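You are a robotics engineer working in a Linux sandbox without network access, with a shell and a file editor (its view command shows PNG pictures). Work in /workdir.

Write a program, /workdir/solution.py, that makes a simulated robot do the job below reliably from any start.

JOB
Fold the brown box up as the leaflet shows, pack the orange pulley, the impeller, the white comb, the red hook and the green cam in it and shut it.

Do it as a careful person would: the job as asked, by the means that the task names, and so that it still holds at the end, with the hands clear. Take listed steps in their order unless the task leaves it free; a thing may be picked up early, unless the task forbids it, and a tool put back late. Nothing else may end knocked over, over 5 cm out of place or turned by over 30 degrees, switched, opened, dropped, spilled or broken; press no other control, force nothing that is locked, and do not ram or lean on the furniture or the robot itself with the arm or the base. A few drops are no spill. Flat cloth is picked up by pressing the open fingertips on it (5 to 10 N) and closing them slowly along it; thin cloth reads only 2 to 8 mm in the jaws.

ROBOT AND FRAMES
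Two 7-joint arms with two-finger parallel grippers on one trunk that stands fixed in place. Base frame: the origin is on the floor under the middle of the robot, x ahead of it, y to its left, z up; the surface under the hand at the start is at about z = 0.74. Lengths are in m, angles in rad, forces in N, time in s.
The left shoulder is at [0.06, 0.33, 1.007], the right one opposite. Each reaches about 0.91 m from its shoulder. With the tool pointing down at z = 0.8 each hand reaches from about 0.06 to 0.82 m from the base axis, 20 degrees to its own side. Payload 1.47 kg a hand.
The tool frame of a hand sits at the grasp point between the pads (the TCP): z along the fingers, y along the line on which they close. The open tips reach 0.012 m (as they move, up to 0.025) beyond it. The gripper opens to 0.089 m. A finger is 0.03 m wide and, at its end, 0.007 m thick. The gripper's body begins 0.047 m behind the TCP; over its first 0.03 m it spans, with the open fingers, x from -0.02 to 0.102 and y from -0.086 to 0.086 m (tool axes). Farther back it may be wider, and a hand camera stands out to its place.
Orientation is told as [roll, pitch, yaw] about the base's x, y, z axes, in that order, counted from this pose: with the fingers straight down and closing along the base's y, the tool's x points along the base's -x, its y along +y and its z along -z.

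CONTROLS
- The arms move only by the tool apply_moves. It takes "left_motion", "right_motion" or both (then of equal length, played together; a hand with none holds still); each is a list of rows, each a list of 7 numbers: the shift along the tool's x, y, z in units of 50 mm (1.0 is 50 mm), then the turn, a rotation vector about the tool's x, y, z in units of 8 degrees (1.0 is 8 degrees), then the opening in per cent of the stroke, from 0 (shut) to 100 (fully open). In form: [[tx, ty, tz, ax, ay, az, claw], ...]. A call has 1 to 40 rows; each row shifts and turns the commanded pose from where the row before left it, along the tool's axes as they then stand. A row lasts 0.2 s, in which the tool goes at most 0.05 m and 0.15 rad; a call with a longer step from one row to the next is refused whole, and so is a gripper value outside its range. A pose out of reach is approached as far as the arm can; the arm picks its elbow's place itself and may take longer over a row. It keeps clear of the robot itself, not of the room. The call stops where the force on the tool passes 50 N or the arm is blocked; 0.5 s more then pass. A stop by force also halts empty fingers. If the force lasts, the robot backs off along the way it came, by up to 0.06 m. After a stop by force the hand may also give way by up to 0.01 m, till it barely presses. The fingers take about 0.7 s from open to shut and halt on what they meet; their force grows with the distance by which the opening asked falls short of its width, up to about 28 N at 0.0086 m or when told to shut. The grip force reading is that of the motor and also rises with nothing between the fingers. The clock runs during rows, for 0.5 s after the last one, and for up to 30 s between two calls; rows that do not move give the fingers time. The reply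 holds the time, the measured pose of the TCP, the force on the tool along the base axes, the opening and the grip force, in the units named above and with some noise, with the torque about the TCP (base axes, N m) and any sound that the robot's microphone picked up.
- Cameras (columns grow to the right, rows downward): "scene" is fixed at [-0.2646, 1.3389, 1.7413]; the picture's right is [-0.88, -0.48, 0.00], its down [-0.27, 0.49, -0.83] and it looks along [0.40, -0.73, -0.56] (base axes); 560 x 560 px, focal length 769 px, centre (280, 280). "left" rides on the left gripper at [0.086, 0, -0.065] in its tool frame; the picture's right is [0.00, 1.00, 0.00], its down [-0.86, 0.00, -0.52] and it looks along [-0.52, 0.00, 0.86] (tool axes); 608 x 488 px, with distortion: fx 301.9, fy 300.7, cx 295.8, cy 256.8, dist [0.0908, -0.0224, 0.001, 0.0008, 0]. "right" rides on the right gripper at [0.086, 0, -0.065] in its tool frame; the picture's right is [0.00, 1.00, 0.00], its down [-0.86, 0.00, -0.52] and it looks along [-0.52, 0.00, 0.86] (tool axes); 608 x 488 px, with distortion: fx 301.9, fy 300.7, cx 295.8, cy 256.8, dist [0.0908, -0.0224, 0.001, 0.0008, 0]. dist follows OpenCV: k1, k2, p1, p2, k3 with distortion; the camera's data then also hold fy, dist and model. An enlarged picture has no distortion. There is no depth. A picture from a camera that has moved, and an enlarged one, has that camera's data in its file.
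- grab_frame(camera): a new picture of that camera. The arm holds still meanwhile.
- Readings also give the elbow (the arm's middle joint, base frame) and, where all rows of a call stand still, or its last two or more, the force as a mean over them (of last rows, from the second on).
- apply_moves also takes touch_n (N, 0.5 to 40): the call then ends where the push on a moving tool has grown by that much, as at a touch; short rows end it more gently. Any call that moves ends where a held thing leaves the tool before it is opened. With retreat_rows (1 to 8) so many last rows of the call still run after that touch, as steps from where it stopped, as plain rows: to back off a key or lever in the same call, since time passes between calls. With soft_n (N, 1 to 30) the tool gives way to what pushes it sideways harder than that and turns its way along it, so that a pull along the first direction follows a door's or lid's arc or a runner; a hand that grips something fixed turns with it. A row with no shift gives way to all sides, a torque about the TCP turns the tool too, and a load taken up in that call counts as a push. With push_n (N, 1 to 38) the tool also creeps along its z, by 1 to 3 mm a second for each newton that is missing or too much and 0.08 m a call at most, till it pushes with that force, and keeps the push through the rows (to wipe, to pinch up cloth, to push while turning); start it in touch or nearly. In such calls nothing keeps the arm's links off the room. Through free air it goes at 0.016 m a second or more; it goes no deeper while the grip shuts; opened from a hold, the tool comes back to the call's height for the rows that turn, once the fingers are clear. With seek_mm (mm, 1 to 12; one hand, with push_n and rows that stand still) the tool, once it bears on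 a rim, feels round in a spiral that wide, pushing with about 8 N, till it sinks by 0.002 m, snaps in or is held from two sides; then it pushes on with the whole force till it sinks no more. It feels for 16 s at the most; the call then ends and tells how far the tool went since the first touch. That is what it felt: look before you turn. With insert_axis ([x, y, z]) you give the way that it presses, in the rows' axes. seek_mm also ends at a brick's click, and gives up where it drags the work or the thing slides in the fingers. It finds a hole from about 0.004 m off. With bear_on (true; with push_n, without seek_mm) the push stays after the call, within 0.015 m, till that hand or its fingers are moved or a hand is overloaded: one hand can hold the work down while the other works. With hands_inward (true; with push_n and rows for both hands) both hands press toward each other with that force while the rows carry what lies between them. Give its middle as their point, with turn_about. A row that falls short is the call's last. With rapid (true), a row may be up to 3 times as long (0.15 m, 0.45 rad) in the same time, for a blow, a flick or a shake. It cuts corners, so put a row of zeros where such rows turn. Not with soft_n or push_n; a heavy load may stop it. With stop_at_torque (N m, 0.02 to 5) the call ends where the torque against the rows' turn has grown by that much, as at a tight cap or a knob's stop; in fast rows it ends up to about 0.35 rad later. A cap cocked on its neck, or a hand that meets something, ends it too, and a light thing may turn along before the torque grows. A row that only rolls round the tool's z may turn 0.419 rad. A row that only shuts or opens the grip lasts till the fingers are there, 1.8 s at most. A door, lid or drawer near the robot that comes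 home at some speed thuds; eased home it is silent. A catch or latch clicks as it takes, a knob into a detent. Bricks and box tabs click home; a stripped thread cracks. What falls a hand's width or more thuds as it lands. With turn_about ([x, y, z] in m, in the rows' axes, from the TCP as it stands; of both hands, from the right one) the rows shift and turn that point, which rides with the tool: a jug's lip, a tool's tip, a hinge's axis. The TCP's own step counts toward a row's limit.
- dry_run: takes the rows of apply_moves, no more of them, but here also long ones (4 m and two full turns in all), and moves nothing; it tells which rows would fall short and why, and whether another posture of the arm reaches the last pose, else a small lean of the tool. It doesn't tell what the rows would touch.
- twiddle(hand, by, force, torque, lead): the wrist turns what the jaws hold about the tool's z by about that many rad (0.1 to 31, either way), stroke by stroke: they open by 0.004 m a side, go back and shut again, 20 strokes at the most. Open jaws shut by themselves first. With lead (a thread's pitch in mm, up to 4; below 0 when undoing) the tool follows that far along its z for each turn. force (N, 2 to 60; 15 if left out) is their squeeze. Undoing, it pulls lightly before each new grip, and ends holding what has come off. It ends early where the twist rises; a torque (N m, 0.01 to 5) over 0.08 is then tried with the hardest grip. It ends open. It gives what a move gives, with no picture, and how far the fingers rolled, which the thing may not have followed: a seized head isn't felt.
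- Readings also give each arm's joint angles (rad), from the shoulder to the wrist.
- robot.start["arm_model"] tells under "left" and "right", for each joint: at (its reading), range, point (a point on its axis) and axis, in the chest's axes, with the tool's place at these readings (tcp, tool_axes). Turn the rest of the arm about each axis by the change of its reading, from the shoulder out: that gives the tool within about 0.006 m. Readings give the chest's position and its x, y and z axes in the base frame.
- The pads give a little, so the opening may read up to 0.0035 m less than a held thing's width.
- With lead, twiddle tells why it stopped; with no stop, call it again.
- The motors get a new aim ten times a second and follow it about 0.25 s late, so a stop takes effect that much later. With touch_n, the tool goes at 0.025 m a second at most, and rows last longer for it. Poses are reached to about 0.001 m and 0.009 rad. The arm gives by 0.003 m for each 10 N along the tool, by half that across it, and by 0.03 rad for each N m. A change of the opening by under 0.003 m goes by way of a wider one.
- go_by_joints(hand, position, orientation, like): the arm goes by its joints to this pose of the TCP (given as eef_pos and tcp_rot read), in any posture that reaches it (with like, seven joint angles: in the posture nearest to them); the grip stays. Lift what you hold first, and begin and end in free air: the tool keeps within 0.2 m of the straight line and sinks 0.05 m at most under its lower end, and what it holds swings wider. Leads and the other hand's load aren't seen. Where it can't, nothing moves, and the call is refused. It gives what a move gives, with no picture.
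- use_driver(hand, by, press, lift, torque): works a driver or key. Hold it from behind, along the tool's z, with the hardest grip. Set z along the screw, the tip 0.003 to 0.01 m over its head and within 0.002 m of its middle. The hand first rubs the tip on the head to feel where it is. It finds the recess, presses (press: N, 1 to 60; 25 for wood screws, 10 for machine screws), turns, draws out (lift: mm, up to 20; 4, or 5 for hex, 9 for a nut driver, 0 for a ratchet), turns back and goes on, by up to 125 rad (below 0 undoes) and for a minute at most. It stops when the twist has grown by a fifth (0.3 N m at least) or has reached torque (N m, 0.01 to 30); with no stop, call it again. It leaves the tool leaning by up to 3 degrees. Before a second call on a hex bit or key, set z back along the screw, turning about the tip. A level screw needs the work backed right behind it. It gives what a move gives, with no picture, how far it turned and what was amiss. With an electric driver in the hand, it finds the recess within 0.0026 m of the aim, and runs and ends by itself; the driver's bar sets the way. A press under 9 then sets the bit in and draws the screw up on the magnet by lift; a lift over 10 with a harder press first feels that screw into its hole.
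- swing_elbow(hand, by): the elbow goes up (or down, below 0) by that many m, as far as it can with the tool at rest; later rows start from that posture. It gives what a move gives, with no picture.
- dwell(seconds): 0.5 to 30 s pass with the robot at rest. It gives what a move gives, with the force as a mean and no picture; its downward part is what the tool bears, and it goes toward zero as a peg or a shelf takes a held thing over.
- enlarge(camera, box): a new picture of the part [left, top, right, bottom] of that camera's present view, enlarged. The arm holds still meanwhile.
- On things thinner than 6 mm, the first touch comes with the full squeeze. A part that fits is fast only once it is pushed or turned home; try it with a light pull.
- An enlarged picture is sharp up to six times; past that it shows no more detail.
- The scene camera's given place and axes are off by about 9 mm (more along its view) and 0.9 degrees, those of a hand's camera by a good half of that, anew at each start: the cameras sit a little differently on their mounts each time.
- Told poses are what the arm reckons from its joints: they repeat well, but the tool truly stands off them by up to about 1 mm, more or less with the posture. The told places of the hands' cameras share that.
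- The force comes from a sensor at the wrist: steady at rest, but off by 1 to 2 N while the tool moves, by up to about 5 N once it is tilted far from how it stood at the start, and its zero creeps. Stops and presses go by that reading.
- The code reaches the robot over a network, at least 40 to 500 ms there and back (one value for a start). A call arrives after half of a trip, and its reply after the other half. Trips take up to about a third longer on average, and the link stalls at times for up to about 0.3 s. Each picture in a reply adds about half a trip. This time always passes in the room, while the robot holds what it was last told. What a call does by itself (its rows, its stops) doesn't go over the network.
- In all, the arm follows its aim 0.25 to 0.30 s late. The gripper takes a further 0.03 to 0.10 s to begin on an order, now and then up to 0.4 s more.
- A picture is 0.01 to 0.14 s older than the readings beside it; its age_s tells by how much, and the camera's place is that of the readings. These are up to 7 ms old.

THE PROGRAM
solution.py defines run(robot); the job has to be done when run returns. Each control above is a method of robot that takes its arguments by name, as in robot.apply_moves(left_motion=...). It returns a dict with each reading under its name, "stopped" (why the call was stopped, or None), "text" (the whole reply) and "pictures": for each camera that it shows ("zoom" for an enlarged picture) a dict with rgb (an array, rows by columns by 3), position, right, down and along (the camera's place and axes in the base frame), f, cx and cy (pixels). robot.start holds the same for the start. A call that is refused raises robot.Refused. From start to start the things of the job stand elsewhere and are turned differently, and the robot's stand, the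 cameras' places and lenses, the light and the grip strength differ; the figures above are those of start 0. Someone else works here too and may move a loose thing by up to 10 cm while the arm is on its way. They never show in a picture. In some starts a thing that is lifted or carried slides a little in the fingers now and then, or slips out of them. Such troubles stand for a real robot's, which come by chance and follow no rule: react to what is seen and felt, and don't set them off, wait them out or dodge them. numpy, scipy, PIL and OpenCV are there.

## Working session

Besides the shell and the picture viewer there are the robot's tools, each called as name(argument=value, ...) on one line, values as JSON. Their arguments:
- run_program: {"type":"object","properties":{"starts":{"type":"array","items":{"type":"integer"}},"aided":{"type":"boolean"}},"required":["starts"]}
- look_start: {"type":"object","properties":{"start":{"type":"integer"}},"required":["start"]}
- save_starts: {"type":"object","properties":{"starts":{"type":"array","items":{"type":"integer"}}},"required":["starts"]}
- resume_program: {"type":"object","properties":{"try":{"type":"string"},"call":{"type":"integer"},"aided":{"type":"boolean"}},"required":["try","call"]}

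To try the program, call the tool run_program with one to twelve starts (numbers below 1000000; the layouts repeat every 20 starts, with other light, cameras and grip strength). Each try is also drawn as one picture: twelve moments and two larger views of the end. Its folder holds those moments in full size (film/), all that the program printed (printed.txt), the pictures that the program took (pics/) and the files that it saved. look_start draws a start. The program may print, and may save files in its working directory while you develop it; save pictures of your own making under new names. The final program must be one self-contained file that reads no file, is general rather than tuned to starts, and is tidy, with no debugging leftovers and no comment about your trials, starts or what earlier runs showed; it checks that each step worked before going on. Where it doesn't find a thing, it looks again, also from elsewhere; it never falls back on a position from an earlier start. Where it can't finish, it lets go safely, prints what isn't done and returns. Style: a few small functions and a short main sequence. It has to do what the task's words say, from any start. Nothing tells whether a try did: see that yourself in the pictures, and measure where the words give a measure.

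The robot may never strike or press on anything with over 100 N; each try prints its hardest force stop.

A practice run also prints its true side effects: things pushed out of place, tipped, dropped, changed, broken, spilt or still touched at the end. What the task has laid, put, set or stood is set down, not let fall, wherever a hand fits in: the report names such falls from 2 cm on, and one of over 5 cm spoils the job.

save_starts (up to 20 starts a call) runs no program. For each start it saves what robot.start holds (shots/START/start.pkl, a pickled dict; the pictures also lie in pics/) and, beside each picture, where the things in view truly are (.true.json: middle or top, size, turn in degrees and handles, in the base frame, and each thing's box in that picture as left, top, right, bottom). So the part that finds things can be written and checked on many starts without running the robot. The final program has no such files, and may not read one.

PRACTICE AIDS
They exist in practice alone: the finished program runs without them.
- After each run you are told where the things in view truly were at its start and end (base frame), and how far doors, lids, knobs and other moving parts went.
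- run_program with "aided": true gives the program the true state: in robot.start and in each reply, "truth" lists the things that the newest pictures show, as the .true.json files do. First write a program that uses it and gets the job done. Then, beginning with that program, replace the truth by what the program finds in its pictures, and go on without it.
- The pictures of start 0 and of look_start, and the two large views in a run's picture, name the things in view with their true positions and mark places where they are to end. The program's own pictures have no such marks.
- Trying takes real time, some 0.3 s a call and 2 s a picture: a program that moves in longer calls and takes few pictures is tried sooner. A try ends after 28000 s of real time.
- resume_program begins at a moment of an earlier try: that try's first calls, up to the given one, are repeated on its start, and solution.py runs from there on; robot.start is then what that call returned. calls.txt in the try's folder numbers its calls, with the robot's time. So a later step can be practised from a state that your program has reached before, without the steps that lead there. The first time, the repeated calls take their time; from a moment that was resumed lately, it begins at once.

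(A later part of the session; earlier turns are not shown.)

```bash
cd /workdir; ls; cat core.py; cat dev.py
```

```text
__pycache__
core.py
dev.py
geo.py
kin.py
mont.py
old
pics
rect.py
runs
shots
solution.py
start0
steps.py
top.py
import re
import numpy as np
from collections import namedtuple
from scipy.spatial.transform import Rotation

DOWN = np.diag([-1.0, 1.0, -1.0])
STROKE = 88.9
HANDS = ("left", "right")
SHOULDER = {"left": (60, 330, 1007), "right": (60, -330, 1007)}
JOINT_GIVE = np.array([0.6, 1.1, 1.6, 0.7, 0, 0.65, 0])
U, V, Z = np.eye(3)
Stop = namedtuple("Stop", "tcp axes width pace")


def vec(*a):
    return np.array(a, float)


def turn(axis, degrees):
    return Rotation.from_euler(axis, degrees, degrees=True).as_matrix()


def polar(degrees):
    return np.cos(np.radians(degrees)), np.sin(np.radians(degrees))


def grip(yaw=0, lean_u=0, lean_v=0):
    """Tool axes: fingers down, turned by yaw, the wrist then leant toward +u and +v."""
    return turn("x", -lean_v) @ turn("y", lean_u) @ turn("z", yaw) @ DOWN


def finger_reach(width):
    """How far the finger tips stand beyond the TCP at this opening."""
    return np.sqrt(55 ** 2 - (width / 2 - 9) ** 2) - 30.04


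class Snag(Exception):
    """A step didn't go as it should."""


class Arms:
    """Both hands, moved by way points that are given in mm in the frame of the box."""

    def __init__(self, robot):
        self.robot, self.reply, self.model = robot, robot.start, robot.start.get("arm_model")
        self.origin, self.frame = vec(0, 0, 740), np.eye(3)
        self.carrying = False
        self.aim, self.zero = {}, {h: np.zeros(3) for h in HANDS}
        for hand in HANDS:
            self.aim[hand] = Stop(*self.pose(hand), self.width(hand), 0)

    def set_frame(self, x, y, yaw):
        self.origin[:2], self.frame = (x, y), turn("z", yaw)

    def to_base(self, point):
        return self.origin + np.asarray(point, float) @ self.frame.T

    def to_box(self, point):
        return (np.asarray(point, float) - self.origin) @ self.frame

    def pose(self, hand):
        axes = Rotation.from_euler("xyz", self.reply[hand + "_tcp_rot"]).as_matrix() @ DOWN
        return 1000 * np.array(self.reply[hand + "_eef_pos"]), axes

    def width(self, hand):
        return 1000 * self.reply[hand + "_width"]

    def tip(self, hand, offset=(0, 0, 0)):
        tcp, axes = self.pose(hand)
        return self.to_box(tcp + axes @ (vec(0, 0, finger_reach(self.width(hand))) + offset))

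    def force(self, hand):
        reading = self.reply.get(hand + "_mean force", self.reply[hand + "_wrist_force"])
        return (np.array(reading) - self.zero[hand]) @ self.frame

    def settle(self, hand):
        """With the hand in free air: take its pose as its aim and its force reading as zero."""
        self.zero[hand] = self.zero[hand] + self.frame @ self.force(hand)
        self.aim[hand] = self.aim[hand]._replace(tcp=self.pose(hand)[0])

    def resync(self, hand):
        self.aim[hand] = Stop(*self.pose(hand), self.aim[hand].width, 0)

    def at(self, point, axes, width=0, pace=40, offset=(0, 0, 0)):
        """Way point that puts the middle of the tips, or a point offset from it, at this point."""
        axes = self.frame @ axes
        return Stop(self.to_base(point) - axes @ (vec(0, 0, finger_reach(width)) + offset), axes, width, pace)

    def easy(self, hand, point, axes):
        """The tool axes, leant as far as needed to keep the wrist well within the arm's reach."""
        arm = np.asarray(point) - 271 * axes[:, 2] - self.to_box(SHOULDER[hand])
        span = np.linalg.norm(arm)
        tilt = (np.clip(span, 285, 670) - span) / 271
        return Rotation.from_rotvec(tilt * np.cross(Z, arm) / span).as_matrix() @ axes

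    def by(self, hand, shift=(0, 0, 0), width=None, pace=40):
        """Way point at this shift from the hand's present aim."""
        aim = self.aim[hand]
        return Stop(aim.tcp + self.frame @ shift, aim.axes, aim.width if width is None else width, pace)

    def move(self, hold=0, options=None, **ways):
        """Runs the hands' way points together. Card that slides off the fingers is no reason to stop."""
        steps = self.interpolate(ways, hold)
        while any(steps.values()):
            rows = {hand + "_motion": [row(a, b) for a, b in zip([self.aim[hand]] + stops, stops[:40])]
                    for hand, stops in steps.items()}
            self.reply = self.robot.apply_moves(**rows, **(options or {}))
            stopped = self.reply["stopped"] or ""
            if "left the tool" in stopped and not self.carrying:
                steps = self.take_up(steps, int(re.search(r"row (\d+)", stopped + " row 40").group(1)))
                continue
            self.aim.update({hand: stops[:40][-1] for hand, stops in steps.items()})
            if stopped or "out of reach" in self.reply["text"]:
                for hand in HANDS if stopped else ways:
                    self.resync(hand)
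                raise Snag("a move was cut short")
            steps = {hand: stops[40:] for hand, stops in steps.items()}

    def take_up(self, steps, number):
        """The steps that are left after a stop in this row, for both hands, as a stop slackens both."""
        left = {hand: stops[min(number, len(stops)) - 1:] for hand, stops in steps.items()}
        count = len(next(iter(left.values())))
        ways = {hand: [stop._replace(pace=50) for stop in left.get(hand, [self.aim[hand]] * count)] for hand in HANDS}
        for hand in HANDS:
            self.resync(hand)
            ways[hand].insert(0, ways[hand][0]._replace(pace=4))
        return self.interpolate(ways, 0)

    def interpolate(self, ways, hold):
        steps = {hand: [self.aim[hand]] for hand in ways}
        for stops in zip(*ways.values()):
            legs = [(steps[h][-1], s, Rotation.from_matrix(steps[h][-1].axes.T @ s.axes).as_rotvec())
                    for h, s in zip(ways, stops)]
            count = max(max(np.linalg.norm(b.tcp - a.tcp) / b.pace, np.linalg.norm(spin) / 0.14) for a, b, spin in legs)
            count = max(1, int(np.ceil(count - 1e-6)))
            for hand, (a, b, spin) in zip(ways, legs):
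                steps[hand] += [Stop(a.tcp + t * (b.tcp - a.tcp), a.axes @ Rotation.from_rotvec(t * spin).as_matrix(),
                                     a.width + t * (b.width - a.width), 0) for t in np.arange(1, count + 1) / count]
        return {hand: stops[1:] + stops[-1:] * hold for hand, stops in steps.items()}

    def give(self, hand, force):
        """How far the arm, as it now stands, yields when the work pushes on the tool with this force."""
        model = self.model[hand]
        rotation, shift, joints = np.eye(3), np.zeros(3), []
        bends = np.array(self.reply[hand + "_joint angles"]) - model["at"]
        for point, axis, bend in zip(np.array(model["point"]), np.array(model["axis"]), bends):
            joints.append((rotation @ point + shift, rotation @ axis))
            spin = Rotation.from_rotvec(axis * bend).as_matrix()
            rotation, shift = rotation @ spin, shift + rotation @ (point - spin @ point)
        tcp = rotation @ model["tcp"] + shift
        levers = np.array([np.cross(axis, tcp - point) for point, axis in joints]) @ self.frame
        return 0.2 * force + (JOINT_GIVE * (levers @ force)) @ levers

    def bear(self, hand, force):
        """Shifts the aim of a hand that is in touch until the work pushes back with this force."""
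        for _ in range(2):
            miss = self.force(hand) - force
            if np.linalg.norm(miss) < 4:
                break
            self.move(1, **{hand: [self.by(hand, self.give(hand, miss), pace=4)]})

    def roll(self, hand, degrees):
        """Turns a hand about its own axis, anticlockwise as seen from above."""
        count = int(np.ceil(abs(degrees) / 23))
        aim = self.aim[hand]
        rows = [[0, 0, 0, 0, 0, -degrees / count / 8, min(100, 100 * aim.width / STROKE)]] * count
        self.reply = self.robot.apply_moves(**{hand + "_motion": rows})
        self.aim[hand] = aim._replace(axes=aim.axes @ turn("z", -degrees))


def row(a, b):
    spin = Rotation.from_matrix(a.axes.T @ b.axes).as_rotvec(degrees=True)
    return [*(a.axes.T @ (b.tcp - a.tcp) / 50).tolist(), *(spin / 8).tolist(), float(np.clip(100 * b.width / STROKE, 0, 100))]
import sys,json,pickle,inspect
from core import *
np.set_printoptions(precision=3,suppress=True,linewidth=200)
class Dev(Arms):
    verbose=True; hide=(); stepwise=False
    def __init__(s,robot,src=None,frame=None):
        super().__init__(robot); s.T={}
        if s.model is None: s.model=pickle.load(open(f'/workdir/shots/{src}/start.pkl','rb'))['arm_model']
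        if src is None: s.scene=robot.start['pictures']['scene']; s.take(robot.start,True)
        else:
            s.scene=pickle.load(open(f'/workdir/shots/{src}/start.pkl','rb'))['pictures']['scene']
            s.take({'truth':json.load(open(f'/workdir/shots/{src}/pics/000_scene.true.json'))['things']},True)
        if frame is not None: s.set_frame(*frame)
    def take(s,r,set=False):
        T={t['name']:t for t in r.get('truth',[])}; s.T.update(T); b=T.get('brown box')
        if set and b: s.set_frame(b['centre'][0]*1000,b['centre'][1]*1000,b['yaw'])
        return T
    def move(s,hold=0,options=None,tag=None,**ways):
        if s.stepwise and len(ways)==1 and len(next(iter(ways.values())))>1:
            (h,w),=ways.items()
            for k,p in enumerate(w): s.move(hold if k==len(w)-1 else 0,options,**{h:[p]}); s.stepwise is not True and s.peek(k,s.stepwise)
            return
        ok=False
        try: super().move(hold,options,**ways); ok=True
        finally:
          if s.verbose or not ok or tag: s.show(tag or '%s:%d'%(lambda f:(f.function,f.lineno))([f for f in inspect.stack(0)[1:] if f.function not in('push','move')][0]),list(ways))
    def show(s,tag,hs=HANDS):
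        r=s.reply; o=f"[{r['t']}] {tag}"; f=lambda v,n=0:'('+' '.join(f'{x:.{n}f}' for x in v)+')'
        for h in hs:
            o+=f" {h[0].upper()}{f(s.tip(h),1)} e{f((s.pose(h)[0]-s.aim[h].tcp)@s.frame)} F{f(s.force(h))}"+(f" w{s.width(h):.1f}" if s.width(h)>0.2 else '')
        extra=[l for l in r['text'].split('\n') if l and not l.startswith(('stops so far','left_','right_','chest','t:','left joints','right joints'))]
        print(o,*[e[:200] for e in extra])
    def peek(s,tag='',cams=('left',)):
        for c in cams: s.look(tag,c)
    def look(s,tag='',cam='scene',half=220,mid=(0,40,20),set=False):
        if cam=='scene':
            c=s.scene; d=s.to_base(mid)/1000-c['position']; z=d@c['along']; x=c['f']*(d@c['right'])/z+c['cx']; y=c['f']*(d@c['down'])/z+c['cy']; k=c['f']*half/1000/z
            r=s.robot.enlarge(camera='scene',box=[int(max(0,x-k)),int(max(0,y-k)),int(min(560,x+k)),int(min(560,y+k))])
        else: r=s.robot.grab_frame(camera=cam)
        T=s.take(r); b=T.get('brown box')
        short=lambda n:''.join(w[0] for w in n.split()[2:])
        print('   LOOK',tag,(s.to_box(np.array(b['centre'])*1000).round(0).tolist(),b['yaw'],b['tilt']) if b else '',' '.join(short(n)+str(round(t['now'])) for n,t in sorted(T.items()) if 'now' in t and abs(t['now'])>1.4 and short(n) not in s.hide))
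        if set: s.take(r,True); print('   frame',s.origin,b and b['yaw'])
        return r
```

```bash
cd /workdir; cat steps.py; cat solution.py
```

```text
from core import *
def hold_down(arms,hand,point,axes,width=0,brace=(0,0,0)):
    force=25*Z+brace
    arms.move(**{hand:[arms.at(point+85*Z,axes,width),arms.at(point+12*Z,axes,width)]}); arms.settle(hand)
    arms.move(1,**{hand:[arms.at(point+3*Z,axes,width,4),arms.at(point+3*Z-0.8*arms.give(hand,force),axes,width,4)]})
    arms.bear(hand,force)
def let_up(arms,hand,height=90):
    tip=arms.tip(hand); axes=arms.frame.T@arms.aim[hand].axes; width=arms.aim[hand].width; width+=8*(width>0)
    arms.move(**{hand:[arms.by(hand,4*Z,width),arms.at(tip+3*Z,axes,width,5),arms.at(tip+height*Z,axes,width)]})
def press_edge(arms,hand,hinge,out,length,axes,newtons):
    """Sets a shut hand on the table and presses it against a flap's edge; gives a maker of way points."""
    nose=(-15*np.sign(axes[:,0]@out),4*np.sign(-axes[2,1]),0); slack=0
    def at(d,z,pace=40,load=0,lift=0): return arms.at(hinge+(d+slack)*out+z*Z-arms.give(hand,load*out+lift*Z),axes,0,pace,nose)
    arms.move(**{hand:[at(length+7,85),at(length+7,6)]}); arms.settle(hand)
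    arms.move(1,**{hand:[at(length+7,-0.7,3),at(length,-0.7,3),at(length,-0.7,2.5,newtons)]})
    arms.bear(hand,newtons*out+2*Z)
    slack=(arms.aim[hand].tcp-at(length,0,0,newtons).tcp)@arms.frame@out
    return at
def fold_panel(arms,hand,hinge,out,length,axes,angle):
    at=press_edge(arms,hand,hinge,out,length,axes,13); r=0.8*length
    way=[at(length*c,length*n,4,13) for c,n in map(polar,(8,16,24,32))]+[at(length+8,length*.53,8),at(length+8,1,15),at(length,1,5,10)]
    way+=[at(length*c,length*n-10,6,10) for c,n in map(polar,range(20,56,7))]
    way+=[at(r*c+1.5*n,r*n-1.5*c,10,6) for c,n in map(polar,np.linspace(70,angle-20,5))]
    c,n=polar(angle)
    arms.move(22,**{hand:way+[at(r*c,r*n+3,4,10*n,-10*c)]}); arms.peek(cams=(HANDS[hand=='left'],))
    arms.move(**{hand:[at(-15,50,15),at(10,90,20)]})
def fold_side(arms,s):
    out=s*U; hand,holder=HANDS[::s]
    hold_down(arms,holder,-45*out,grip(90-90*s,0,-25*s),0,-4*out)
    fold_panel(arms,hand,86.5*out,out,53,grip(90+90*s,0,15*s),150)
    let_up(arms,holder); arms.look(set=True)
def fold_wing(arms,s):
    out=s*U; hand,holder=HANDS[::s]
    hold_down(arms,holder,225*V-45*out,grip(90-90*s,0,-25*s),0,-4*out)
    fold_panel(arms,hand,228*V+82*out,out,44.5,grip(90+90*s,0,20*s),155)
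    let_up(arms,holder); arms.peek(cams=(holder,))
def fold_flap(arms):
    hold_down(arms,'right',190*V,grip(0,0,-25),0,-4*V)
    fold_panel(arms,'left',288*V,V,44,grip(270),100)
    let_up(arms,'right'); arms.peek(cams=('right',))
def slide_tray(arms,dv):
    arms.move(right=[arms.at((0,-78,90),grip(180),40),arms.at((0,-78,30),grip(180),40,20),arms.at((0,-78,30),grip(180),0,20)])
    arms.move(right=[arms.at((0,-78+dv,30),grip(180),0,15),arms.at((0,-78+dv,30),grip(180),40,15),arms.at((0,-78+dv,30),grip(180),40,15),arms.at((0,-78+dv,100),grip(180),40)])
    arms.look(cam='right',set=True)
def ear(arms,hand,s,e,axes):
    def at(du,dv,z=20,width=0,pace=15):
        point=vec(s*(86.5+du),e*(78.5+dv),z); finger=(0,-np.sign(s*axes[0,1])*(width/2+4),0)
        return arms.at(point,arms.easy(hand,point+s*width/2*U,axes),width,pace,finger)
    way=[at(48,35,90,pace=40),at(48,35,pace=25),at(48,35),at(18,58),at(0,61),at(-23,55),at(-40,38),at(-42,34,20,76,1.2),at(-46,15,20,76),at(-42,-10,20,76),at(-24,-25,20,26,3)]
    arms.move(12,**{hand:way})
    arms.move(**{hand:[at(-76,-25,20,84,8),at(-66,-25,20,84,6),at(-66,-25,90,84,30)]})
def ears(arms,hand,holder,e):
    axes=grip(180+90*e,0,8*e); hold_axes=grip(180-90*e,0,-10*e); spot=vec(0,-70 if e>0 else 45,0)
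    arms.move(**{hand:[arms.at((0,e*130,100),axes)],holder:[arms.at(spot+100*Z,hold_axes,50)]})
    hold_down(arms,holder,spot,hold_axes,50)
    for s in (-1,1): ear(arms,hand,s,e,axes)
    arms.look()
def front_wall(arms):
    at=press_edge(arms,'right',-81.5*V,-V,110,grip(90),11)
    way=[at(np.sqrt(r*r-z*z),z,4,load) for z,r,load in [(11,109.7,10),(22,109,8),(33,108.5,6),(45,108,5),(57,107,4),(68,106,4),(81,105,4),(90,103,4)]]
    arms.move(10,right=way+[at(30,96,6,3),at(12,98,6,3),at(-3,97,6,3)]); arms.peek()
    arms.move(right=[at(40,98,15),at(80,90,15),at(115,85,20)]); arms.peek()
def jaws(arms,a,b,pace=6):
    a,b=(vec(0,-81.5-d,z) for d,z in (a,b))
    gap=b-a; width=np.linalg.norm(gap); lean=np.degrees(np.arctan2(gap[2],gap[1]))
    return arms.at(a+gap/2,grip(180,0,-lean),width,pace)
def roll_wall(arms):
    arms.move(right=[jaws(arms,(138,50),(103,85),20),jaws(arms,(123,40),(88,75),10)]); arms.settle('right')
    arms.move(right=[jaws(arms,(88,50),(53,85)),jaws(arms,(53,60),(18,95)),jaws(arms,(25,62),(-10,97))]); arms.peek()
    for a,b in [((13,49),(-24,84)),((7,40),(-27,68)),((5,35),(-24,57)),((4,30),(-21,50)),((3,27),(-21,40)),((2.5,20),(-26,28)),((2.5,12),(-33,14)),((2,12),(-24,12)),((1.5,13),(-16,13)),((1.5,13),(-9,13))]:
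        arms.move(1,right=[jaws(arms,a,b)]); arms.peek((a,b))
        if arms.force('right')[2]>32: return
    arms.move(2,right=[arms.at((0,-78,13),grip(180),0,4)]); arms.peek()
    arms.move(right=[arms.at((0,-78,18),grip(180),30,4),arms.at((0,-78,20),grip(180),30,4),arms.at((0,-78,100),grip(180),30)]); arms.peek()
def back_wall(arms):
    hold_down(arms,'left',vec(-8,108,0),grip(180,0,35),0,4*V)
    at=press_edge(arms,'right',81.5*V,-V,164.5,grip(90),9)
    arc=lambda angles,load,r=164.5:[at(r*c-6*n,r*n+6*c,10,load*c,load*n) for c,n in map(polar,angles)]
    arms.move(right=arc(range(0,46,9),9)); arms.peek(cams=('right',))
    arms.move(15,right=arc(range(54,91,9),9)); arms.peek(cams=('right',))
    arms.move(right=arc((80,70,60),6)+arc((50,),0,170)+arc((45,),0,200)); arms.peek(cams=('right',))
    let_up(arms,'left'); arms.peek(cams=('right',))
def lower_tray(arms):
    way=[arms.at((0,81.5-160*c+56*n,1.5+160*n+56*c),grip(90),0,15) for c,n in map(polar,range(60,-1,-10))]
    arms.move(right=[arms.at((0,60,220),grip(90))]+way); arms.peek(cams=('right',))
    arms.move(right=[arms.by('right',60*Z)]); arms.look(cam='right',set=True)
def shut_lid(arms):
    def at(d,z,lean,width=60,pace=10): return arms.at((0,81.5+d,z),grip(180,0,lean),width,pace,(0,-width/2,0))
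    def nose(v,z,pace=10): return arms.at((0,v,z),grip(0,0,-65),0,pace,(0,4,0))
    def tuck(ajar,fold):
        (c,n),(d,m)=polar(ajar),polar(fold-ajar)
        return nose(81.5-153.5*c-30*d-1.5*m,54.5+153.5*n-30*m+1.5*d,5)
    arms.move(left=[at(250,150,45,60,40),at(250,38,72,60,20)],right=[nose(-110,110,40),nose(-100,40,20)]); arms.settle('left'); arms.settle('right')
    arms.move(left=[at(60,35,72,60,20),at(36,35,72),at(18,42,72),at(-1,45,72)],right=[nose(-83,40)]*4); arms.peek()
    arms.move(left=[at(-1,45,27,60,6)]); arms.peek()
    arms.move(right=[nose(-115,45),nose(-115,105)]); arms.peek()
    for ajar,fold in ((25,55),(24,70),(22,85),(20,100),(16,100),(12,97)):
        arms.move(left=[at(-1,45,ajar+2,60,6)],right=[tuck(ajar,fold)] if ajar>18 else [nose(-71,70)]); arms.peek((ajar,fold))
    arms.move(right=[nose(-110,70)]); arms.peek()
    for lean in (6,0,-4):
        arms.move(1,left=[at(-1,45,lean,60,6)]); arms.peek(lean)
    arms.move(20,left=[arms.by('left')]); arms.peek()
    arms.move(left=[arms.by('left',(0,5,6),68,pace=3),arms.by('left',(0,30,120),68,pace=8)]); arms.peek()
    arms.move(40,left=[arms.by('left')]); arms.peek(); arms.look()
import sys; sys.path.insert(0,'/workdir')
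from dev import *
from steps import *
def run(robot):
    a=Dev(robot,10,(402,87,1)); a.verbose=False
    a.hide=('lfe','rfe','fw','iw','wt','ls','rs','lbe','rbe','llw','rlw')
    fold_flap(a)
    a.move(left=[a.at((0,400,200),grip(180))],right=[a.at((0,150,240),grip(0,0,-25))]); a.move(right=[a.at((0,20,240),grip(0))]); a.roll('right',-270)
    lower_tray(a); a.roll('right',270); a.verbose=True
    shut_lid(a)
```

```bash
cd /workdir; ls runs/052_start10 runs/052_start10/pics | head -80; tail -50 runs/052_start10/printed.txt; tail -45 runs/052_start10/calls.txt; ls pics old
```

```text
runs/052_start10:
calls.txt
film
film.png
pics
printed.txt
solution.py

runs/052_start10/pics:
201_right.json
201_right.png
204_right.json
204_right.png
210_right.json
210_right.png
212_right.json
212_right.png
216_left.json
216_left.png
218_left.json
218_left.png
220_left.json
220_left.png
223_left.json
223_left.png
225_left.json
225_left.png
227_left.json
227_left.png
229_left.json
229_left.png
231_left.json
231_left.png
233_left.json
233_left.png
236_left.json
236_left.png
238_left.json
238_left.png
240_left.json
240_left.png
242_left.json
242_left.png
244_left.json
244_left.png
247_left.json
247_left.png
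250_left.json
250_left.png
251_zoom.json
251_zoom.png
   LOOK  ([-1.0, 17.0, 52.0], 1.0, 38) bw38 lf108
   LOOK  ([-1.0, 17.0, 51.0], 1.0, 38) bw38 lf62
   LOOK  ([-0.0, -1.0, 1.0], 1.0, 0) bw38 lf62
   LOOK  ([-0.0, -1.0, 1.0], 1.0, 0) bw38 lf62
   frame [402.  86. 740.] 1.0
[389.5] shut_lid:93 L(0.4 321.9 65.1) e(0 -0 -1) F(0 -1 0) w59.9 R(0.7 -102.0 36.0) e(1 -0 -0) F(1 -1 -1)
[393.7] shut_lid:94 L(0.6 72.2 74.4) e(1 1 1) F(-0 4 1) w60.5 R(-0.1 -86.3 37.4) e(-0 -2 1) F(-0 -3 0)
   LOOK  ([0.0, 0.0, 8.0], 1.0, 4) bw90 l18
[395.9] shut_lid:95 L(-1.0 54.3 59.4) e(-1 0 1) F(-0 3 -0) w60.8
   LOOK  ([-1.0, -2.0, 1.0], 1.0, 0) bw90 l69 lf62
[398.9] shut_lid:96 R(-0.4 -117.0 102.7) e(-0 -0 1) F(-0 -0 0)
   LOOK  ([-0.0, -11.0, 1.0], 1.0, 0) bw90 l68 lf62
[401.3] shut_lid:98 L(-0.2 53.6 59.8) e(-0 -0 1) F(-0 1 1) w59.9 R(-0.4 -86.6 102.8) e(-0 -1 1) F(-0 -0 0)
   LOOK (25, 55) ([-0.0, -11.0, 1.0], 1.0, 0) bw90 l68 lf62
[402.7] shut_lid:98 L(-0.3 54.0 58.7) e(-0 1 1) F(-1 1 0) w59.9 R(-0.6 -82.6 94.6) e(-1 -0 2) F(0 -1 1)
   LOOK (24, 70) ([-0.0, -10.0, 1.0], 1.0, 0) bw90 l71 lf72
[404.3] shut_lid:98 L(0.4 53.2 57.2) e(0 0 0) F(-0 1 1) w59.9 R(-0.6 -78.8 83.4) e(-1 -1 1) F(-0 -1 1)
   LOOK (22, 85) ([-0.0, -7.0, 1.0], 1.0, 0) bw87 l77 lf76
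[405.9] shut_lid:98 L(0.4 55.1 56.7) e(0 2 0) F(1 6 0) w61.3 R(0.6 -74.0 76.6) e(1 -3 3) F(-1 -8 4)
   LOOK (20, 100) ([1.0, -2.0, 1.0], 1.0, 0) bw87 l81 lf71
[407.1] shut_lid:98 L(0.4 54.5 55.0) e(0 2 0) F(-0 6 2) w61.3 R(0.5 -75.7 69.7) e(0 -3 3) F(-0 -8 6)
   LOOK (16, 100) ([1.0, -1.0, 1.0], 1.0, 0) bw87 l84 lf63
[408.3] shut_lid:98 L(0.6 53.3 54.1) e(1 2 1) F(-0 6 3) w61.6 R(-0.0 -75.6 68.4) e(-0 -3 2) F(0 -6 2)
   LOOK (12, 97) ([1.0, -1.0, 1.0], 1.0, 0) bw88 l86 lf51
[411.7] shut_lid:99 R(-1.0 -111.0 67.1) e(-1 1 1) F(-0 -0 0)
   LOOK  ([-0.0, -3.0, 1.0], 1.0, 0) bw90 l84 lf48
[413.7] shut_lid:101 L(0.5 48.6 53.4) e(0 -2 5) F(-3 2 14) w62.9
   LOOK 6 ([1.0, -3.0, 1.0], 1.0, 0) bw90 l87 lf25
[415.1] shut_lid:101 L(1.5 48.7 51.4) e(1 -2 5) F(-4 3 17) w64.8
   LOOK 0 ([1.0, -3.0, 1.0], 1.0, 0) bw90 l88 lf9
[416.5] shut_lid:101 L(1.5 51.2 45.6) e(1 1 2) F(1 3 8) w62.4
   LOOK -4 ([1.0, -4.0, 1.0], 1.0, 0) bw90 l87 lf22
[421.7] shut_lid:102 L(1.4 50.8 45.6) e(1 0 2) F(1 2 8) w62.4
   LOOK  ([1.0, -5.0, 1.0], 1.0, 0) bw90 l87 lf23
[426.2] shut_lid:103 L(0.3 80.6 165.3) e(0 0 0) F(-0 0 -0) w68.3
   LOOK  ([-0.0, -12.0, 1.0], 1.0, 0) bw87 l83 lf39
[436.2] shut_lid:104 L(0.3 80.6 165.0) e(0 0 0) F(-0 -0 -0) w68.3
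   LOOK  ([-0.0, -12.0, 1.0], 1.0, 0) bw87 l83 lf39
   LOOK  ([-0.0, -12.0, 1.0], 1.0, 0) bw87 l83 lf39
161 368.2 s grab_frame
162 371.4 s apply_moves
163 373.3 s apply_moves
164 376.5 s apply_moves
165 380.8 s apply_moves
166 381.0 s grab_frame
167 382.2 s apply_moves
168 382.4 s grab_frame
169 385.6 s apply_moves
170 389.5 s apply_moves
171 393.7 s apply_moves
172 393.9 s grab_frame
173 395.9 s apply_moves
174 396.1 s grab_frame
175 398.9 s apply_moves
176 399.1 s grab_frame
177 401.3 s apply_moves
178 401.5 s grab_frame
179 402.7 s apply_moves
180 402.9 s grab_frame
181 404.3 s apply_moves
182 404.5 s grab_frame
183 405.9 s apply_moves
184 406.1 s grab_frame
185 407.1 s apply_moves
186 407.3 s grab_frame
187 408.3 s apply_moves
188 408.5 s grab_frame
189 409.8 s apply_moves
190 411.7 s apply_moves
191 411.9 s grab_frame
192 413.7 s apply_moves
193 413.8 s grab_frame
194 415.1 s apply_moves
195 415.2 s grab_frame
196 416.5 s apply_moves
197 416.6 s grab_frame
198 421.7 s apply_moves
199 421.8 s grab_frame
200 426.2 s apply_moves
201 426.4 s grab_frame
202 435.2 s apply_moves
203 436.2 s apply_moves
204 436.3 s grab_frame
205 436.6 s enlarge
old:
lib.py
steps.py

pics:
a.png
b.png
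ov0.png
ov1.png
```

```bash
cd /workdir; cat runs/051_start10/printed.txt | tail -50; cat shots/10/pics/000_scene.true.json | head -c 5000
```

```text
[418.4] run:10 L(-0.4 53.3 49.8) e(-0 3 3) F(1 6 5) w62.4
   LOOK 2 ([-0.0, -1.0, 1.0], 1.0, 0) bw90 llw94 l81 lf104
[419.8] run:10 L(-0.3 53.4 48.3) e(-0 3 4) F(-0 6 7) w63.7
   LOOK -2 ([-0.0, -1.0, 1.0], 1.0, 0) bw90 llw94 l81 lf105
[421.3] run:10 L(-0.6 53.9 46.2) e(-1 3 3) F(-1 7 8) w64.0
   LOOK -6 ([-0.0, -1.0, 1.0], 1.0, 0) bw90 llw94 l81 lf105
[422.7] run:12 L(-0.5 54.1 45.0) e(-0 3 5) F(-1 8 12) w64.5
   LOOK 42 ([-0.0, -1.0, 1.0], 1.0, 0) bw90 llw94 l81 lf105
[424.1] run:12 L(-0.1 54.3 42.4) e(-0 4 5) F(-0 9 12) w64.8
   LOOK 39 ([-0.0, -1.0, 1.0], 1.0, 0) bw90 llw94 l81 lf105
[428.3] run:13 R(-3.0 -114.6 102.9) e(0 -0 0) F(0 -1 -0)
   LOOK  ([-1.0, -8.0, 1.0], 0.0, 0) bw90 llw94 l92 rlw94
[433.5] run:14 L(-0.0 49.8 37.2) e(-0 -1 1) F(-1 0 4) w62.1
   LOOK  ([-1.0, -8.0, 1.0], 0.0, 0) bw90 llw94 l92 rlw94
[438.1] run:15 L(0.1 81.8 157.2) e(0 1 -0) F(0 -0 0) w67.5
   LOOK  ([-0.0, -18.0, 1.0], 0.0, 0) bw60 llw94 l57 lf96 rlw94
[445.3] run:16 L(-0.1 81.6 156.9) e(-0 1 -1) F(0 -0 0) w67.5
   LOOK  ([-0.0, -18.0, 1.0], 0.0, 0) bw60 llw94 l57 lf96 rlw94
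   LOOK  ([-0.0, -18.0, 1.0], 0.0, 0) bw60 llw94 l57 lf96 rlw94
{"time_s": 0.0, "things": [{"name": "brown box", "centre": [0.4, 0.18, 0.741], "size": [0.173, 0.163, 0.003], "yaw": 1.0, "tilt": 0, "foot_top_z": [0.74, 0.743], "box": [164, 218, 315, 333]}, {"name": "orange pulley", "centre": [0.331, -0.085, 0.748], "size": [0.042, 0.04, 0.017], "yaw": 23.0, "tilt": 0, "foot_top_z": [0.74, 0.757], "box": [317, 387, 349, 421]}, {"name": "brown box inside", "top": [0.4, 0.182, 0.743], "size": [0.146, 0.126], "yaw": 1.0}, {"name": "impeller", "centre": [0.444, -0.093, 0.748], "size": [0.048, 0.046, 0.017], "yaw": 101.0, "tilt": 0, "foot_top_z": [0.74, 0.757], "box": [374, 341, 410, 375]}, {"name": "white comb", "centre": [0.584, 0.038, 0.748], "size": [0.054, 0.022, 0.016], "yaw": -97.0, "tilt": 0, "foot_top_z": [0.74, 0.756], "box": [368, 241, 402, 273]}, {"name": "red hook", "centre": [0.455, -0.177, 0.748], "size": [0.05, 0.031, 0.017], "yaw": 105.0, "tilt": 0, "foot_top_z": [0.74, 0.757], "box": [425, 374, 468, 410]}, {"name": "green cam", "centre": [0.368, -0.194, 0.748], "size": [0.045, 0.032, 0.016], "yaw": -44.0, "tilt": 0, "foot_top_z": [0.74, 0.756], "box": [397, 425, 434, 454]}, {"name": "brown box right side", "centre": [0.513, 0.182, 0.741], "moves": "turns", "axis": [0.02, -1.0, 0.0], "pivot": [0.487, 0.182, 0.741], "now": -0.0, "shut_open": [90.0, 0.0], "box": [246, 204, 336, 269]}, {"name": "brown box right back ear", "centre": [0.511, 0.29, 0.741], "handles": [[0.506, 0.312, 0.741]], "moves": "turns", "axis": [1.0, 0.02, 0.0], "pivot": [0.512, 0.26, 0.741], "now": 0.0, "shut_open": [90.0, 0.0], "box": [223, 190, 266, 218]}, {"name": "brown box back wall", "centre": [0.398, 0.288, 0.741], "moves": "turns", "axis": [1.0, 0.02, 0.0], "pivot": [0.399, 0.261, 0.741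], "now": -0.0, "shut_open": [90.0, 0.0], "box": [143, 203, 243, 274]}, {"name": "yellow plug", "centre": [0.434, -0.276, 0.745], "size": [0.016, 0.011, 0.041], "yaw": -90.0, "tilt": 90, "foot_top_z": [0.74, 0.751], "box": [487, 437, 511, 462]}, {"name": "brown box right front ear", "centre": [0.516, 0.075, 0.741], "handles": [[0.512, 0.052, 0.741]], "moves": "turns", "axis": [-1.0, -0.02, 0.0], "pivot": [0.516, 0.104, 0.741], "now": -0.0, "shut_open": [90.0, 0.0], "box": [315, 252, 359, 288]}, {"name": "brown box right lid wing", "centre": [0.498, 0.397, 0.741], "handles": [[0.514, 0.409, 0.741]], "moves": "turns", "axis": [0.02, -1.0, 0.0], "pivot": [0.478, 0.393, 0.741], "now": 0.0, "shut_open": [90.0, 0.0], "box": [168, 158, 223, 202]}, {"name": "brown box front wall", "centre": [0.403, 0.072, 0.741], "moves": "turns", "axis": [-1.0, -0.02, 0.0], "pivot": [0.402, 0.098, 0.741], "now": -0.0, "shut_open": [90.0, 0.0], "box": [234, 269, 341, 356]}, {"name": "yellow plug", "centre": [0.434, -0.324, 0.745], "size": [0.016, 0.011, 0.041], "yaw": -90.0, "tilt": 90, "foot_top_z": [0.74, 0.751], "box": [519, 462, 544, 489]}, {"name": "brown box lid", "centre": [0.396, 0.391, 0.741], "moves": "turns", "axis": [1.0, 0.02, 0.0], "pivot": [0.397, 0.314, 0.741], "now": 0.0, "shut_open": [90.0, 0.0], "box": [89, 163, 220, 255]}]}
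```

```bash
cd /workdir; ls runs/00* | head -60; ls runs/051_start10/pics runs/051_start10/film; cat mont.py
```

```text
runs/002_start6:
calls.txt
film
film.png
pics
printed.txt
solution.py

runs/003_start12:
calls.txt
film
film.png
pics
printed.txt
solution.py

runs/004_start2:
calls.txt
film
film.png
pics
printed.txt
solution.py

runs/005_start2:
calls.txt
film
film.png
pics
printed.txt
solution.py

runs/006_start2:
calls.txt
film
film.png
pics
printed.txt
solution.py

runs/007_start10:
calls.txt
film
film.png
pics
printed.txt
solution.py

runs/008_start2:
calls.txt
film
film.png
pics
printed.txt
solution.py

runs/009_start2:
calls.txt
film
film.png
runs/051_start10/film:
00_382s.png
01_382s.png
02_404s.png
03_404s.png
04_404s.png
05_404s.png
06_427s.png
07_427s.png
08_427s.png
09_427s.png
10_446s.png
11_446s.png

runs/051_start10/pics:
246_left.json
246_left.png
248_left.json
248_left.png
250_left.json
250_left.png
252_left.json
252_left.png
254_left.json
254_left.png
256_left.json
256_left.png
260_left.json
260_left.png
262_left.json
262_left.png
264_left.json
264_left.png
266_left.json
266_left.png
267_zoom.json
267_zoom.png
import sys,glob
from PIL import Image, ImageDraw
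import os
# usage: mont.py out cols size files...
out,cols,size=sys.argv[1],int(sys.argv[2]),int(sys.argv[3]); fs=sys.argv[4:]
ims=[Image.open(f).convert('RGB') for f in fs]
ims=[im.resize((size,int(size*im.height/im.width)),Image.LANCZOS) for im in ims]
h=max(i.height for i in ims); rows=-(-len(ims)//cols)
W=Image.new('RGB',(cols*size,rows*h))
for i,im in enumerate(ims):
    ImageDraw.Draw(im).text((3,3),os.path.basename(fs[i]),fill=(255,255,0)); W.paste(im,((i%cols)*size,(i//cols)*h))
W.save(out)
```

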